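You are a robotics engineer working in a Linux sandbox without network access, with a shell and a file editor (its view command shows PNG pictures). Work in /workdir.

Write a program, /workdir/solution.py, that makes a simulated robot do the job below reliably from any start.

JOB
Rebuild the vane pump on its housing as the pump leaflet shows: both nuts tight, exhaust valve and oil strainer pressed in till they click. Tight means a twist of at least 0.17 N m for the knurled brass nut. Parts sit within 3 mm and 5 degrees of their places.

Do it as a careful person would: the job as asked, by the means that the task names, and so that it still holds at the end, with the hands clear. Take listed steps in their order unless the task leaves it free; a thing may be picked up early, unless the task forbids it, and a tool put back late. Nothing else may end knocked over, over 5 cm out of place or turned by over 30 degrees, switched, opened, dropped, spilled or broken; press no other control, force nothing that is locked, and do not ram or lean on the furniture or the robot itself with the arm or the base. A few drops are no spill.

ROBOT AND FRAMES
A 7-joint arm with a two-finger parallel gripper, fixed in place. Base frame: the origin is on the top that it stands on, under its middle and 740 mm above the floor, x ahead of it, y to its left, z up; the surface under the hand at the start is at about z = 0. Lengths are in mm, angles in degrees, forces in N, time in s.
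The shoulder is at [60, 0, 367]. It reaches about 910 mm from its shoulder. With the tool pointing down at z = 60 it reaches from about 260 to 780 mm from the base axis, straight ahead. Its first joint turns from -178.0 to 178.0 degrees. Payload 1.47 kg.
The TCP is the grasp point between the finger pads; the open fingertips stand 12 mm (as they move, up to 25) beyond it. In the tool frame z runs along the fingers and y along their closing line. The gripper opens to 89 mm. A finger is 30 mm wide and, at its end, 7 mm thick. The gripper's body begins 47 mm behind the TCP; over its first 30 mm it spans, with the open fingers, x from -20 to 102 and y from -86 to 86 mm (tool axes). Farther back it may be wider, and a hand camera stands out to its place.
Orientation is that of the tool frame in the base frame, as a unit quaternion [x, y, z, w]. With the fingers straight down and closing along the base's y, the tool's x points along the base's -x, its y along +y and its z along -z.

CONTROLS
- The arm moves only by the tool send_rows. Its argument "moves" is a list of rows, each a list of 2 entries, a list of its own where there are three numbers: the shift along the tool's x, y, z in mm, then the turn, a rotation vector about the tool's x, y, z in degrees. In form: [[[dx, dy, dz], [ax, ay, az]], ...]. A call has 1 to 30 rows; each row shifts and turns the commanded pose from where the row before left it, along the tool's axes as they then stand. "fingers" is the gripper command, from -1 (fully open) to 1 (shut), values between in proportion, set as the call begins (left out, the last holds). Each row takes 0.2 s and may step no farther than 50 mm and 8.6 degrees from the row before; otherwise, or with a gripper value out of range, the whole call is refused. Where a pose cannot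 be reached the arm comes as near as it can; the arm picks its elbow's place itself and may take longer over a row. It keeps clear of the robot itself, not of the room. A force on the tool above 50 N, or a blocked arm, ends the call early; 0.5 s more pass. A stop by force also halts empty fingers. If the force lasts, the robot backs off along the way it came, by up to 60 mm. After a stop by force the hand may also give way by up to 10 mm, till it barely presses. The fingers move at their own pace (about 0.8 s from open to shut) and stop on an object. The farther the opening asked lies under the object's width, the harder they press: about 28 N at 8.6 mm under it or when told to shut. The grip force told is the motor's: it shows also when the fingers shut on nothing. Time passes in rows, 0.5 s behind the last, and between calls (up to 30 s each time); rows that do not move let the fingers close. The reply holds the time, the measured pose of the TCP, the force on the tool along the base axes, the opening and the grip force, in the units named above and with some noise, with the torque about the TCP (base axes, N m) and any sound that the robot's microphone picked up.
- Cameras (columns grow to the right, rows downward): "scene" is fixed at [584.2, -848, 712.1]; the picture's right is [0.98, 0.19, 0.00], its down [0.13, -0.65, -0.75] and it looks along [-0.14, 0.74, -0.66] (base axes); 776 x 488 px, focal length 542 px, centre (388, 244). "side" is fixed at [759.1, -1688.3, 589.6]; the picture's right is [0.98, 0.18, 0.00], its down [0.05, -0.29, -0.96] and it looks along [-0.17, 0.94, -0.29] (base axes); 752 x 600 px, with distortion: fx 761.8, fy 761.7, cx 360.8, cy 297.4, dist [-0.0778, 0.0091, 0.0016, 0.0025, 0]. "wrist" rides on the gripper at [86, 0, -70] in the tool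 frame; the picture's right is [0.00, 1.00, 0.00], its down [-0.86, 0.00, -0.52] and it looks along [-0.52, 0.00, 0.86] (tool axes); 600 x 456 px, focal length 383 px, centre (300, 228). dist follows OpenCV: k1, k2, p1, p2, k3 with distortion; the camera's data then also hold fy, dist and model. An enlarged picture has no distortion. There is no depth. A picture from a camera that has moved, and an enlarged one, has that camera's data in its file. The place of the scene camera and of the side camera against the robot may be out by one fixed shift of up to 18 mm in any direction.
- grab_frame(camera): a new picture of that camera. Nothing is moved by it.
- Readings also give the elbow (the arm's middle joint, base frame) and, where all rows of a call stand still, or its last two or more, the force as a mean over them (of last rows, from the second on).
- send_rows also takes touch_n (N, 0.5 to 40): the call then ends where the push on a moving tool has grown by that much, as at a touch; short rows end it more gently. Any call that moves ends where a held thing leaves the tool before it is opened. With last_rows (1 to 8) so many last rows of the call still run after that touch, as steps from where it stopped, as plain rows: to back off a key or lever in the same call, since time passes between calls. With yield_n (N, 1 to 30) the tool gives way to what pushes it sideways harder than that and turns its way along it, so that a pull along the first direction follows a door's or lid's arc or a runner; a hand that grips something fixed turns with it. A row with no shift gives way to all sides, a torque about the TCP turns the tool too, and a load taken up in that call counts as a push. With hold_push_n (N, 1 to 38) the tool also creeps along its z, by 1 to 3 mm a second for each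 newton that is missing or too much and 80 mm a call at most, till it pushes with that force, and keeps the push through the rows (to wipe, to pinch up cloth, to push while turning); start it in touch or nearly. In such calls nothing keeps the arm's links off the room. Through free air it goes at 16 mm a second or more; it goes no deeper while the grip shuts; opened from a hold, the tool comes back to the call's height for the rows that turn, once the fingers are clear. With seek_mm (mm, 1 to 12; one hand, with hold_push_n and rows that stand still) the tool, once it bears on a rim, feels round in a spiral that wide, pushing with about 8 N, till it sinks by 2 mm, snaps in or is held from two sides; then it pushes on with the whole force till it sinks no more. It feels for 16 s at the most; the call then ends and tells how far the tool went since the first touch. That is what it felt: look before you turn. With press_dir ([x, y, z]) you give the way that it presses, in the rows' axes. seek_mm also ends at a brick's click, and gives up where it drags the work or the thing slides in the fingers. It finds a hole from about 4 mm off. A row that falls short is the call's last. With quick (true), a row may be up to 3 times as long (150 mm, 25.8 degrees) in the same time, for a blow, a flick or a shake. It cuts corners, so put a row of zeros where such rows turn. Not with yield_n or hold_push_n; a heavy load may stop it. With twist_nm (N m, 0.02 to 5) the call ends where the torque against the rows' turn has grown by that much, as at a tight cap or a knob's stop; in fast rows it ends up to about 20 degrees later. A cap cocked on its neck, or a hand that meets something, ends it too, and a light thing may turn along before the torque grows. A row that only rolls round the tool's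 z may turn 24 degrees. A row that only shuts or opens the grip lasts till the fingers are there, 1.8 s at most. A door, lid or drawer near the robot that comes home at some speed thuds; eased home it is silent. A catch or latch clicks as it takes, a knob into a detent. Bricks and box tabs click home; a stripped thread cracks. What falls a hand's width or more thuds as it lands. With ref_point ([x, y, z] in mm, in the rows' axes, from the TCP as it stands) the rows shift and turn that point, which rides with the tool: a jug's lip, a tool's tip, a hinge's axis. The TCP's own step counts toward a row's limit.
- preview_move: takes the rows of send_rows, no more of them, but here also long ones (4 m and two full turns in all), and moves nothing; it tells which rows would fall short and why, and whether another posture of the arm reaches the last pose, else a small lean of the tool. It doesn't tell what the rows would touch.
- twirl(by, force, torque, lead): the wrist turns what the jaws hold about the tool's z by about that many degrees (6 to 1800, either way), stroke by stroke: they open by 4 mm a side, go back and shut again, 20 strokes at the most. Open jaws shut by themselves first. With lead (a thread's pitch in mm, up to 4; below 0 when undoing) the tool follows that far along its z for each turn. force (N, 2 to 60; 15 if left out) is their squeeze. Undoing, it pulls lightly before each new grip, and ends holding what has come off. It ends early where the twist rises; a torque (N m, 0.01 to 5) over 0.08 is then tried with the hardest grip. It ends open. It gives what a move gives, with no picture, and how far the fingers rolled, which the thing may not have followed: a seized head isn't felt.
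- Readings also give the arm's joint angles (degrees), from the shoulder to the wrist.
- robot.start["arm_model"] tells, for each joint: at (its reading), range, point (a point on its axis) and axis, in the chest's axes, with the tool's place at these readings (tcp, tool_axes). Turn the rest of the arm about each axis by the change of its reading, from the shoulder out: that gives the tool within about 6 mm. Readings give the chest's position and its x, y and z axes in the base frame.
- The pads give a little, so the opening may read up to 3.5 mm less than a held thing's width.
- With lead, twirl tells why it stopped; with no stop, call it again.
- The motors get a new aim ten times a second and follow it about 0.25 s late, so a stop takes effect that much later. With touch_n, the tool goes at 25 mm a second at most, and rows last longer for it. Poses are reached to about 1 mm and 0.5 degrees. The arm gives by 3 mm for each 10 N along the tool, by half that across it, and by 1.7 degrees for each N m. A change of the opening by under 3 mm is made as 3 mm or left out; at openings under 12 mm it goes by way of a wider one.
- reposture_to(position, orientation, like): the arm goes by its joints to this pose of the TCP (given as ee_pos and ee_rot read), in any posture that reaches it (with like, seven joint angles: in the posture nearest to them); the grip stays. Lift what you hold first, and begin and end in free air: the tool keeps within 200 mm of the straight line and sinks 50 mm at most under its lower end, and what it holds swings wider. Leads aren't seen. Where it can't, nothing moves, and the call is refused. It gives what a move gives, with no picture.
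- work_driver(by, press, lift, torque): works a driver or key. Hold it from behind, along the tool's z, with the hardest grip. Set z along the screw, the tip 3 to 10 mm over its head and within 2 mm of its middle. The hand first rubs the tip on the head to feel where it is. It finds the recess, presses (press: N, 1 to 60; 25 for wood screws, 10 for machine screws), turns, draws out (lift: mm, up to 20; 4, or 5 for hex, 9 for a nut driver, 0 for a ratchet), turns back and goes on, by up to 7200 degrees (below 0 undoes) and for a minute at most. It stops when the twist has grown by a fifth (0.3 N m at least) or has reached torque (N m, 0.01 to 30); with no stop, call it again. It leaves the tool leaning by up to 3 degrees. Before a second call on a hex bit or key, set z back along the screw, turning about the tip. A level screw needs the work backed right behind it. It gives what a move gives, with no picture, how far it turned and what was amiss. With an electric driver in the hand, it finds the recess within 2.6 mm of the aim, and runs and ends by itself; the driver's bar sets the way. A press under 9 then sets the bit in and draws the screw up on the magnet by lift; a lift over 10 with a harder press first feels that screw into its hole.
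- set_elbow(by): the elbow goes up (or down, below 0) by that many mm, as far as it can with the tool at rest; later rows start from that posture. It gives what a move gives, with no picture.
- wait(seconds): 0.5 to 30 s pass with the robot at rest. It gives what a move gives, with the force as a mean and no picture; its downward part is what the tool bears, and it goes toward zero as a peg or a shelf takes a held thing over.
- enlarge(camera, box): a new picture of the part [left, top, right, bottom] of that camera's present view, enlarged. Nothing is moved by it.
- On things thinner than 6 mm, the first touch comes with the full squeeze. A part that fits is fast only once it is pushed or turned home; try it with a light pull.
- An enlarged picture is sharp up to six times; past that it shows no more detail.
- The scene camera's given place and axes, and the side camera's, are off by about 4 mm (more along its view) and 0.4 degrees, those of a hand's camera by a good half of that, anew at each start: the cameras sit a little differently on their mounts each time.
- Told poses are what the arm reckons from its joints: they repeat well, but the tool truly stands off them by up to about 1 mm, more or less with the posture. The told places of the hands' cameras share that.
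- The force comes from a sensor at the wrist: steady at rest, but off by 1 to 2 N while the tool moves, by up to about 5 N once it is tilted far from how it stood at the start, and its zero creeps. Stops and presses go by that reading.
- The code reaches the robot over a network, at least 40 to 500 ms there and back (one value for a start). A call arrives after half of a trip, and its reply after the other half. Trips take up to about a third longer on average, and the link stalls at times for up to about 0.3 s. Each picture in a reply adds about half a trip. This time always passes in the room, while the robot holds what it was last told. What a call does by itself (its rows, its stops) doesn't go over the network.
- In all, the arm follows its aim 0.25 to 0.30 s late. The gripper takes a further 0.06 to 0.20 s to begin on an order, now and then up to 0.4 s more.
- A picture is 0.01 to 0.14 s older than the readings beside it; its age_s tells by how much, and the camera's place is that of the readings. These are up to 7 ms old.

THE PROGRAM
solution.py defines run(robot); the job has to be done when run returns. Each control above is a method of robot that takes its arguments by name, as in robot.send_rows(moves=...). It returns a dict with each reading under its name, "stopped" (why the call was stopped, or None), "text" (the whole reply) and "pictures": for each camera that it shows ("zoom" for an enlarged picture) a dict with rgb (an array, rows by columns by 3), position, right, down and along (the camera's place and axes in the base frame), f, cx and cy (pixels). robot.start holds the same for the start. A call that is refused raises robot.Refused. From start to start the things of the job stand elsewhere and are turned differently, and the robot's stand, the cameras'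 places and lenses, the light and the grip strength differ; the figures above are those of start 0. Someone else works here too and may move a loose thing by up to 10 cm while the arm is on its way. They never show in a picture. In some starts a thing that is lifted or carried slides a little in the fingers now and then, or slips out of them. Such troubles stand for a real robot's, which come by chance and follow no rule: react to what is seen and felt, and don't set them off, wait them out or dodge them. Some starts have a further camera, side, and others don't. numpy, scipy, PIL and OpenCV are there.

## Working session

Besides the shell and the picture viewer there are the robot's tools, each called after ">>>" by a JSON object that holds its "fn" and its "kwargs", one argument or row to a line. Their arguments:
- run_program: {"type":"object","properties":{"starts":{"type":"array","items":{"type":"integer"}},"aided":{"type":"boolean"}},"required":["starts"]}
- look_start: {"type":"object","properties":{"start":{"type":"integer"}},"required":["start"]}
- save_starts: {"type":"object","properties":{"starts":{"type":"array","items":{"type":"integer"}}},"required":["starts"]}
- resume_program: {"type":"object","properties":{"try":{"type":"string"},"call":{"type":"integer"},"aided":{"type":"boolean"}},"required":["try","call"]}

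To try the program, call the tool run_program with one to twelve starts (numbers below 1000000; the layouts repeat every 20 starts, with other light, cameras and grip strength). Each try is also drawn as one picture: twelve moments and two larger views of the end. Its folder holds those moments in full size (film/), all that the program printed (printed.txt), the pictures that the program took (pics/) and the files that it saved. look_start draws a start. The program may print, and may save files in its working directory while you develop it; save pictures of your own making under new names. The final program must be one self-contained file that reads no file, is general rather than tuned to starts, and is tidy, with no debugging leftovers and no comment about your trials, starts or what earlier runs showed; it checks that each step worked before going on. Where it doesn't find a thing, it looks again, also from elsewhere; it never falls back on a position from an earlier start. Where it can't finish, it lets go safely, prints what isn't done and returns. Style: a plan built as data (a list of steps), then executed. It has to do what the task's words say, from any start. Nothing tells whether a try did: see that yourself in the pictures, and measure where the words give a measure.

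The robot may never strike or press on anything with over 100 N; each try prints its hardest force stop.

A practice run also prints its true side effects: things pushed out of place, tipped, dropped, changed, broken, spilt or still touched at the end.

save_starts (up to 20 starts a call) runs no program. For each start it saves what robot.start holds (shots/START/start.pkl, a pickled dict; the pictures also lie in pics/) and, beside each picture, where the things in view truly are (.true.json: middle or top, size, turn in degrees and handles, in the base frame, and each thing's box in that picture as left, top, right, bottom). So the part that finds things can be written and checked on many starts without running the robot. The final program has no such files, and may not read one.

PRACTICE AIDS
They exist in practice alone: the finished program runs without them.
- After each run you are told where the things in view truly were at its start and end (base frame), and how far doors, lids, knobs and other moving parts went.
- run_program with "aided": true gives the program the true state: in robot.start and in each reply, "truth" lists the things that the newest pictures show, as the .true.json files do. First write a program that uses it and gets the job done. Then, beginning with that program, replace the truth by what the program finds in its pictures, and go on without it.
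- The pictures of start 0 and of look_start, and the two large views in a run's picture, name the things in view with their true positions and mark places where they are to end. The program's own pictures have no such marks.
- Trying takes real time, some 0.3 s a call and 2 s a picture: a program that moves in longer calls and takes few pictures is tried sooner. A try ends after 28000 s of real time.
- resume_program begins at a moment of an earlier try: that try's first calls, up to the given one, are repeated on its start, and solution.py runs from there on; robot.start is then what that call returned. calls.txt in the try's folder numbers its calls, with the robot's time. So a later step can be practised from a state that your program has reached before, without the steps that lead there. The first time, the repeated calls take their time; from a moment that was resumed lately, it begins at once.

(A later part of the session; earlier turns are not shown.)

```bash
cd /workdir && wc src/*.py && cat src/a_geom.py src/b_shapes.py src/c_parts.py
```

```text
    87    294   2332 src/a_geom.py
   204   1028   8720 src/b_shapes.py
   190   1335  10665 src/c_parts.py
   193   1123   9204 src/d_hand.py
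   281   1750  14598 src/e_vision.py
   244   1377  12159 src/f_arm.py
   483   2879  25754 src/g_world.py
   195   1334  11376 src/h_grasp.py
   483   2459  23835 src/i_work.py
    43    207   2129 src/z_run.py
  2403  13786 120772 total
"""Rebuilds the vane pump on its housing.

Lengths are in mm, angles in degrees, forces in N. A pose is a 4 x 4 matrix.
"""
import re
from collections import Counter
from contextlib import suppress
from copy import copy
from dataclasses import dataclass
from functools import lru_cache, partial
from itertools import chain, islice, product
from typing import Callable

import cv2
import numpy as np
from scipy import ndimage
from scipy.spatial import ConvexHull
from scipy.spatial.distance import cdist
from scipy.spatial.transform import Rotation

# ---------------------------------------------------------------- geometry

EX, EY, EZ = np.eye(3)


def unit(v):
    return v / (np.linalg.norm(v, axis=-1, keepdims=True) + 1e-12)


def wrap(angle, period=360.0):
    return (angle + period / 2) % period - period / 2


def turn(vector):
    """Rotation matrix of a rotation vector."""
    return cv2.Rodrigues(np.radians(np.asarray(vector, float)))[0]


def turn_vector(matrix):
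    return Rotation.from_matrix(matrix[:3, :3]).as_rotvec(degrees=True)


def swing(a, b):
    """Rotation vector of the shortest turn from direction a to direction b."""
    axis = np.cross(a, b)
    if np.linalg.norm(axis) < 1e-9 and a @ b < 0:
        return 180 * unit(np.cross(a, EX if abs(a[0]) < 0.7 else EY))
    return unit(axis) * np.degrees(np.arctan2(np.linalg.norm(axis), a @ b))


def angle_between(a, b):
    return float(np.linalg.norm(swing(a, b)))


def bearing(v):
    return float(np.degrees(np.arctan2(v[1], v[0])))


def pose(position=(0, 0, 0), rotation=None, yaw=0.0):
    out = np.eye(4)
    out[:3, :3] = turn(EZ * yaw) if rotation is None else rotation
    out[:3, 3] = position
    return out


def inverse(frame):
    return pose(-frame[:3, :3].T @ frame[:3, 3], frame[:3, :3].T)


def carry(frame, points):
    return np.asarray(points, float) @ frame[:3, :3].T + frame[:3, 3]


def shifted(frame, offset):
    return pose(frame[:3, 3] + offset, frame[:3, :3])


def nudged(frame, change):
    """The frame shifted by change[:3] and turned about its origin by change[3:]."""
    return pose(frame[:3, 3] + change[:3], turn(change[3:]) @ frame[:3, :3])


def change_between(a, b):
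    """The change that nudges frame a to frame b."""
    return np.concatenate([b[:3, 3] - a[:3, 3], turn_vector(b[:3, :3] @ a[:3, :3].T)])


# ---------------------------------------------------------------- solids

CORNERS = np.array([(x, y, z) for x in (-1, 1) for y in (-1, 1) for z in (-1, 1)], float)


def arc(centre, radius, start=0.0, end=360.0):
    count = int(max(abs(end - start) / 11, np.radians(abs(end - start)) * radius / 2.1)) + 1
    angles = np.radians(np.linspace(start, end, count, endpoint=False))
    return np.asarray(centre, float) + radius * np.stack([np.cos(angles), np.sin(angles)], 1)


def polar(radius, angle):
    return radius * np.array([np.cos(np.radians(angle)), np.sin(np.radians(angle))])


def line(a, b, step=1.45):
    return np.linspace(a, b, int(np.linalg.norm(np.subtract(b, a)) / step) + 1, endpoint=False)


def rectangle(half_x, half_y, centre=(0, 0), step=1.45):
    corners = np.array([(-1, -1), (1, -1), (1, 1), (-1, 1)]) * (half_x, half_y) + centre
    return np.vstack([line(a, b, step) for a, b in zip(corners, np.roll(corners, -1, 0))])


def grid(low, high, step):
    return np.stack(np.meshgrid(*(np.arange(a, b + step / 2, step) for a, b in zip(low, high))), -1)


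def at_height(points, z):
    points = np.asarray(points, float)
    return np.concatenate([points, np.full_like(points[..., :1], z)], -1)


def grown(loop, margin):
    along = unit(np.roll(loop, -1, 0) - np.roll(loop, 1, 0))
    return loop + margin * along[:, ::-1] * (1, -1)


def column(loop, low, high):
    return np.vstack([at_height(loop, low), at_height(loop, high)])


def loop_edges(loop, z):
    ahead = np.roll(loop, -1, 0)
    return at_height((loop + ahead) / 2, z), at_height(unit(ahead - loop), 0.0)


def join_edges(edges):
    if not edges:
        return np.zeros((0, 3)), np.zeros((0, 3))
    return np.vstack([e[0] for e in edges]), np.vstack([e[1] for e in edges])


class Prism:
    """An outline (first loop) with holes (other loops), drawn out along z; creases are its upright edges."""
    GRID = 0.25

    def __init__(self, loops, low, high, creases=()):
< truncated lines 221-265 >
...eturn (abs(points - self.centre) < self.half - self.chamfer).all(-1)

    def skin(self):
        outline = rectangle(*self.half[:2], step=3.0)
        return np.vstack([at_height(outline, z) for z in np.linspace(0, 2 * self.half[2], 7)])


class Lathe:
    """A round solid with a profile of (radius, z) from the bottom up; rims are its sharp circles."""

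    def __init__(self, profile, rims=(), centre=(0, 0), flanks=True):
        self.profile = np.array(profile, float)
        self.centre = np.array([*centre, 0.0])
        self.flanks = flanks
        self.rims = []
        for radius, z in rims:
            ring = arc((0, 0), radius)
            self.rims.append((at_height(ring + centre, z), at_height(unit(ring[:, ::-1] * (-1, 1)), 0.0)))

    def edges(self, eye):
        edges = list(self.rims)
        eye = eye - self.centre
        for (r0, z0), (r1, z1) in zip(self.profile, self.profile[1:]):
            if not self.flanks or z1 - z0 < 0.9:
                continue
            cosine = (r0 + (r1 - r0) / (z1 - z0) * (eye[2] - z0)) / (np.hypot(*eye[:2]) + 1e-9)
            if abs(cosine) > 0.97:
                continue
            count = min(int((z1 - z0) / 0.93) + 1, 16)
            part = (np.arange(count)[:, None] + 0.5) / count
            for side in (-1, 1):
                way = polar(1, bearing(eye) + side * np.degrees(np.arccos(cosine)))
                a, b = np.array([*(r0 * way), z0]), np.array([*(r1 * way), z1])
                edges.append((self.centre + a + part * (b - a), np.tile(unit(b - a), (count, 1))))
        return join_edges(edges)

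    def inside(self, points):
        local = points - self.centre
        radius = np.interp(local[..., 2], self.profile[:, 1], self.profile[:, 0], 0, 0)
        ends = (local[..., 2] > self.profile[0, 1] + 0.05) & (local[..., 2] < self.profile[-1, 1] - 0.05)
        return ends & (np.hypot(local[..., 0], local[..., 1]) < radius - 0.1)

    def skin(self):
        rings = np.vstack([line(a, b, 5.0) for a, b in zip(self.profile, self.profile[1:])] + [self.profile[-1]])
        return np.vstack([at_height(arc(self.centre[:2], r), z) for r, z in rings])


class Placed:
    """A solid in a pose of its own."""

    def __init__(self, solid, frame):
        self.solid, self.frame, self.back = solid, frame, inverse(frame)

    def edges(self, eye):
        points, tangents = self.solid.edges(carry(self.back, eye))
        return carry(self.frame, points), tangents @ self.frame[:3, :3].T

    def inside(self, points):
        return self.solid.inside(carry(self.back, points))

    def skin(self):
        return carry(self.frame, self.solid.skin())


class Shape:
    """A rigid thing made of solids."""
    STEPS = np.concatenate([np.arange(0.4, 8, 0.6), np.arange(8, 40, 1.6), np.arange(40, 130, 4.0)])

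    def __init__(self, *solids):
        self.solids = solids
        self.skin = np.vstack([solid.skin() for solid in solids])
        self.middle = (self.skin.min(0) + self.skin.max(0)) / 2
        self.radius = np.linalg.norm(self.skin - self.middle, axis=1).max()

    def edges(self, eye):
        return join_edges([solid.edges(eye) for solid in self.solids])

    def inside(self, points):
        return np.any([solid.inside(points) for solid in self.solids], 0)

    def hides(self, points, eye):
        """For each point, whether this shape lies between it and the eye."""
        rays = points[:, None] + unit(eye - points)[:, None] * self.STEPS[:, None]
        return self.inside(rays).any(1)


class Screen:
    """Convex things that block the view, each given by points on it."""

    def __init__(self, clouds):
        faces = [np.unique(ConvexHull(points).equations.round(4), axis=0) for points in clouds]
        self.firsts = np.cumsum([0] + [len(planes) for planes in faces[:-1]])
        self.normals, self.offsets = np.vstack(faces)[:, :3].T, np.vstack(faces)[:, 3] + 0.5

    def hides(self, points, eye):
        here, there = points @ self.normals + self.offsets, eye @ self.normals + self.offsets
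        crossing = here / (here - there - 1e-9)
        enter = np.maximum.reduceat(np.where(here > there, crossing, 0), self.firsts, 1)
        leave = np.minimum.reduceat(np.where(here > there, 1, crossing), self.firsts, 1)
        return (enter.clip(0) < leave.clip(None, 1)).any(1)


# ---------------------------------------------------------------- the pump and its parts
# The pump's frame stands on the bench under the shaft, with the studs on its -y side.
# A part's frame is upright when the part is assembled.

BODY_CENTRE = np.array([0.0, 3.75])
BODY_RADIUS = 40.8
STUDS = [(-50.05, -14.0), (50.05, -14.0)]
VALVE_PORT, STRAINER_PORT = (-21.0, 24.0), (21.0, 24.0)
STUD_TOP, SHAFT_TOP, TRAY_TOP = 111.0, 89.0, 12.0
NUT_LEAD, NUT_TWIST = 1.0, 0.25


def eared_outline():
    ear, radius = np.array(STUDS[1]), 8.85
    low, high = (BODY_CENTRE + polar(BODY_RADIUS, a) for a in (-34.3, -5.2))
    first, last = (wrap(bearing(p - ear) + side * np.degrees(np.arccos(radius / np.linalg.norm(p - ear))))
                   for p, side in ((low, 1), (high, -1)))
    half = np.vstack([arc(BODY_CENTRE, BODY_RADIUS, -90, -34.3), line(low, ear + polar(radius, first)),
                      arc(ear, radius, first, last), line(ear + polar(radius, last), high),
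                      arc(BODY_CENTRE, BODY_RADIUS, -5.2, 90)])
    return np.vstack([half, [BODY_CENTRE + (0, BODY_RADIUS)], half[:0:-1] * (-1, 1)])


def eared(height, *holes):
    return Prism([eared_outline(), *holes, *(arc(stud, 3.6) for stud in STUDS)], 0, height)


def two_flats(radius, flat):
    angle = np.degrees(np.arccos(flat / radius))
    half = np.vstack([line(polar(radius, -angle), polar(radius, angle), 0.9), arc((0, 0), radius, angle, 180 - angle)])
    return np.vstack([half, -half])


def rotor_shape(height):
    angle = np.degrees(np.arcsin(2.88 / 27))
    half = np.vstack([line(polar(27, -angle), (8.55, -2.88)), line((8.55, -2.88), (8.55, 2.88)),
                      line((8.55, 2.88), polar(27, angle)), arc((0, 0), 27, angle, 180 - angle)])
    return Shape(Prism([np.vstack([half, -half]), two_flats(7.5, 5.45)], 0, height))


def stud_solid(centre):
    return Lathe([(2.92, 34), (2.92, 92), (2.92, STUD_TOP - 2), (2, STUD_TOP)], [(2, STUD_TOP)], centre)


BASE = Prism([rectangle(75, 57.5, (0, 2.3), 5.0)], 0, 8)
HOUSING = Shape(Prism([eared_outline(), arc((0, 0), 13.15)], 8, 34), BASE, *map(stud_solid, STUDS),
                Lathe([(5, 34), (5, 85), (3, SHAFT_TOP)], [(3, SHAFT_TOP)], flanks=False))
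SHAFT = Shape(Prism([two_flats(7.05, 5.05)], 34, 85, CORNERS[::2, :2] * (5.05, 4.92)),
              Lathe([(5, 85), (3, SHAFT_TOP)], flanks=False))
CASTING = Shape(Prism([grown(eared_outline(), 3.2)], 8, 30))
SCREWS = Shape(*(Lathe([(4.2, 8), (3.2, 9.5), (1, 10.3)], centre=corner * (66, 48.5) + (0, 2.3)) for corner in CORNERS[::2, :2]))
TRAY = Shape(Prism([rectangle(130, 55, step=4.0)], 0, TRAY_TOP))
HOLDERS = [Shape(Prism([arc((x, -30), radius)], TRAY_TOP, 20)) for x, radius in ((-93.5, 10), (-23.5, 5.5), (36.5, 5.5))]
HOLDERS += [Shape(Prism([rectangle(7, 12, (x, 27.5))], TRAY_TOP, 18)) for x in (-108, -68, -28, 12)]
LEAFLET_HALF, LEAFLET_FOOT, LEAFLET_SLOPE = np.array([210.0, 148.5]), 194.0, pose((0, 77, 134), turn(60 * EX))
LEAFLET = Shape(Placed(Prism([rectangle(*LEAFLET_HALF, step=6.0)], -3, 0), LEAFLET_SLOPE))


class Grip:
    """A way to hold a part.

    point has to lie between the pads, from least to depth behind the fingertips. ways are the
    closing directions, or None for any across the part's axis. gap is the room left at each
    side on the way in. Grips that are not for fitting serve only to bring a part into reach.
    """

    def __init__(self, point, width, least, depth, ways=None, gap=5.0, offsets=(0,), fitting=True):
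        self.point, self.width, self.least, self.depth = np.array(point, float), width, least, depth
        self.ways, self.gap, self.offsets, self.fitting = ways, gap, offsets, fitting


class Kind:
    """A sort of part.

    rests are the directions of its frame that can point up when it lies still: first the
    assembled one; from each other one it is turned over to the one before. twins are the turns
    about its middle that leave it the same. tint bounds its colour against the bench, as
    log ratios of red and of blue to green. circles are the radii by which it is spotted.
    crown is what tells it from its empty seat once it is fitted, where that is not its shape.
    """

    def __init__(self, name, shape, grips, tint, rests=(EZ,), twins=(), circles=(), centre=(0, 0), perch=0.0,
                 crown=None):
        self.name, self.shape, self.grips, self.tint = name, shape, grips, np.array(tint)
        self.rests, self.circles, self.perch = [unit(np.array(r, float)) for r in rests], circles, perch
        self.round, self.flat = isinstance(shape.solids[0], Lathe), isinstance(shape.solids[0], Prism)
        self.crown, self.stemmed = crown or shape, bool(shape.skin[:, 2].min() < 0)
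        self.face = np.array([*centre, shape.solids[0].skin()[:, 2].max()])
        about = pose((0, 0, shape.middle[2]))
        self.twins = [np.eye(4)] + [about @ pose(rotation=turn(180 * axis)) @ inverse(about) for axis in twins]

    def yaws(self, rest):
        """Turns about the vertical that cover all the ways it can look in a rest."""
        if self.round and abs(self.rests[rest][2]) > 0.99:
            return [0]
        return range(0, 180 if len(self.twins) == 4 else 360, 4 if self.flat else 12)

    def resting(self, rest, middle, floor, yaw=0.0):
        """The pose in which the part lies on a floor of that height."""
        return self.grounded(turn(EZ * yaw) @ turn(swing(self.rests[rest], EZ)), middle, floor)

    def grounded(self, rotation, middle, floor):
        position = np.array([*middle[:2], 0.0]) - rotation @ self.shape.middle
        position[2] = floor - (self.shape.skin @ rotation[2]).min()
        return pose(position, rotation)

    def rest_of(self, frame):
        """The rest nearest to this pose, and the angle by which the pose is off it."""
        ups = [(frame @ twin)[2, :3] for twin in self.twins]
        if self.round:
            ups = [np.array([np.hypot(*up[:2]), 0, up[2]]) for up in ups]
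        errors = [min(angle_between(rest, up) for up in ups) for rest in self.rests]
        return int(np.argmin(errors)), min(errors)


def leaning(angle):
    return turn(EY * angle) @ EZ


def level_ways(angles):
    return [np.array([*polar(1, a), 0.0]) for a in angles]


STEEL = [(-0.03, 0.42), (-0.1, 0.45)]
ANYWHERE = (0, 4, -4, 8, -8, 11, -11)
BETWEEN_EARS = level_ways([90, 80, 100, 70, 110, 60, 120, 52, 128])


def rotor_kind(name, height):
    grip = Grip((0, 0, height - 4), 54, 3, min(16, height - 5), level_ways(range(90, 270, 10)))
    return Kind(name, rotor_shape(height), [grip], STEEL, (EZ, EY), (EX, EY, EZ), circles=[27])


def ring_kind(name, height):
    grips = [Grip((*BODY_CENTRE, height - 4), 2 * BODY_RADIUS, 3, min(16, height - 5), BETWEEN_EARS)]
    grips += [Grip((*(BODY_CENTRE + polar(34.4, a)), height - 4), 13, 3, 14, level_ways([a]), fitting=False)
              for a in (20, 40, 60, 90, 120, 140, 160, 240, 270, 300)]
    return Kind(name, Shape(eared(height, arc(BODY_CENTRE, 31.7))), grips, STEEL, twins=[EY],
                circles=[BODY_RADIUS], centre=BODY_CENTRE)


def vane_kind(name, height, depth, tint):
    grips = [Grip((0, 0, height - 3.5), 5, 2, depth, [EY], 4, ANYWHERE),
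             Grip((0, 0, height / 2), 5, 1, 4, [EY], 4, ANYWHERE, fitting=False),
             Grip((0, 0, height / 2), height, 1, 4, [EZ], 3, ANYWHERE, fitting=False)]
    grips += [Grip((0, y, z), 20, 1.5, 4, [EX], 3, ANYWHERE + (12.5, -12.5), fitting=False)
              for y in (-2, 2) for z in (4, height / 2, height - 4)]
    return Kind(name, Shape(Block(10, 2.5, height, 0.6)), grips, tint, (EZ, EY, EX), (EX, EY, EZ),
                crown=Shape(Prism([rectangle(9.7, 2.2, step=0.9)], height - 0.2, height)))


SEAL = Kind("shaft seal", Shape(Lathe([(12.45, 0), (12.45, 5.7)], [(12.45, 0), (12.45, 5.7), (7.55, 5.7)])),
            [Grip((0, 0, 4.5), 24.9, 1.5, 7.8)], [(0.42, 1.6), (-1.4, -0.08)], twins=[EX],
            circles=[12.45, 7.55], perch=20)
TALL_ROTOR, SHORT_ROTOR = rotor_kind("tall rotor", 25.8), rotor_kind("short rotor", 15.8)
TALL_RING, SHORT_RING = ring_kind("tall ring", 26), ring_kind("short ring", 16)
BROWN_VANE = vane_kind("brown vane", 25.3, 8.5, [(0.45, 1.3), (-1.2, -0.05)])
GREEN_VANE = vane_kind("green vane", 15.3, 5.8, [(-1.2, -0.1), (-0.9, 0.03)])
PLATE = Kind("middle plate", Shape(eared(6, arc((0, 0), 7.9), arc((0, 31), 3.5))),
             [Grip((*BODY_CENTRE, 4), 2 * BODY_RADIUS, 1.8, 7, BETWEEN_EARS, offsets=ANYWHERE + (12.5, -12.5))],
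             STEEL, twins=[EY], circles=[BODY_RADIUS], centre=BODY_CENTRE, perch=12)
COVER = Kind("end cover", Shape(eared(8, arc(VALVE_PORT, 3.55), arc(STRAINER_PORT, 4.55)),
                                Lathe([(12.5, 8), (12.5, 20), (10.5, 22)], flanks=False)),
             [Grip((0, 0, 17), 25, 3, 7.5, level_ways(range(90, 270, 15)), offsets=(0, 6, -6))],
             STEEL, circles=[BODY_RADIUS], centre=BODY_CENTRE)
WASHER = Kind("washer", Shape(Lathe([(9.03, 0), (9.03, 1.6)], [(9.03, 1.6), (3.32, 1.6)], flanks=False)),
              [Grip((0, 0, 1.6), 18, 0.55, 8.5)], STEEL, twins=[EX], circles=[9.03, 3.32], perch=20,
              crown=Shape(Prism([np.vstack([arc((0, 0), 9.03, 100, 260), arc((0, 0), 9.03, 260, 100)])], 1.4, 1.6)))
NUT = Kind("knurled nut", Shape(Lathe([(7, 0), (7, 4.99), (12.5, 5), (12.5, 15)], [(12.5, 15), (3.32, 15)])),
           [Grip((0, 0, 11), 25, 2.5, 9, offsets=ANYWHERE)], [(0.15, 0.75), (-2.5, -0.15)], (EZ, EX, -EZ),
           circles=[12.5, 3.32])
VALVE = Kind("exhaust valve",
             Shape(Lathe([(2.1, -7), (3.12, -5.8), (3.12, -0.01), (9.8, 0), (9.8, 2), (6, 5), (6, 15.4),
                          (5.55, 16.45), (4.5, 16.9)], [(2.1, -7), (9.8, 0), (9.8, 2), (6, 5), (5.55, 16.45)])),
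             [Grip((0, 0, 12), 12, 2.5, 6, gap=6, offsets=(0, 4, -4, 7, -7, 10.5, -10.5)),
              Grip((0, 0, 1), 19.6, 2, 6, None, 4, ANYWHERE, fitting=False)],
             [(0.8, 3.0), (-0.4, 0.5)], (EZ, leaning(42.3), leaning(106), -EZ))
STRAINER = Kind("oil strainer",
                Shape(Lathe([(3.12, -7), (4.1, -5.8), (4.1, -0.01), (9, 0), (9, 3), (8.5, 3.01), (8.5, 23),
                             (9, 23.01), (9, 24.3), (8.3, 25)], [(3.12, -7), (9, 0), (9, 3), (9, 23), (8.5, 24.9)])),
                [Grip((0, 0, 18), 18, 3, 9, offsets=ANYWHERE), Grip((0, 0, 20.5), 18, 3, 9, offsets=ANYWHERE),
                 Grip((0, 0, 12), 18, 3, 9, offsets=ANYWHERE, fitting=False)],
                [(0.1, 0.5), (-0.5, 0.35)], (EZ, EX, -EZ))


def lookalikes(kind):
    groups = (TALL_ROTOR, SHORT_ROTOR), (TALL_RING, SHORT_RING, PLATE, COVER), (BROWN_VANE, SEAL)
    return next((group for group in groups if kind in group), (kind,))
```

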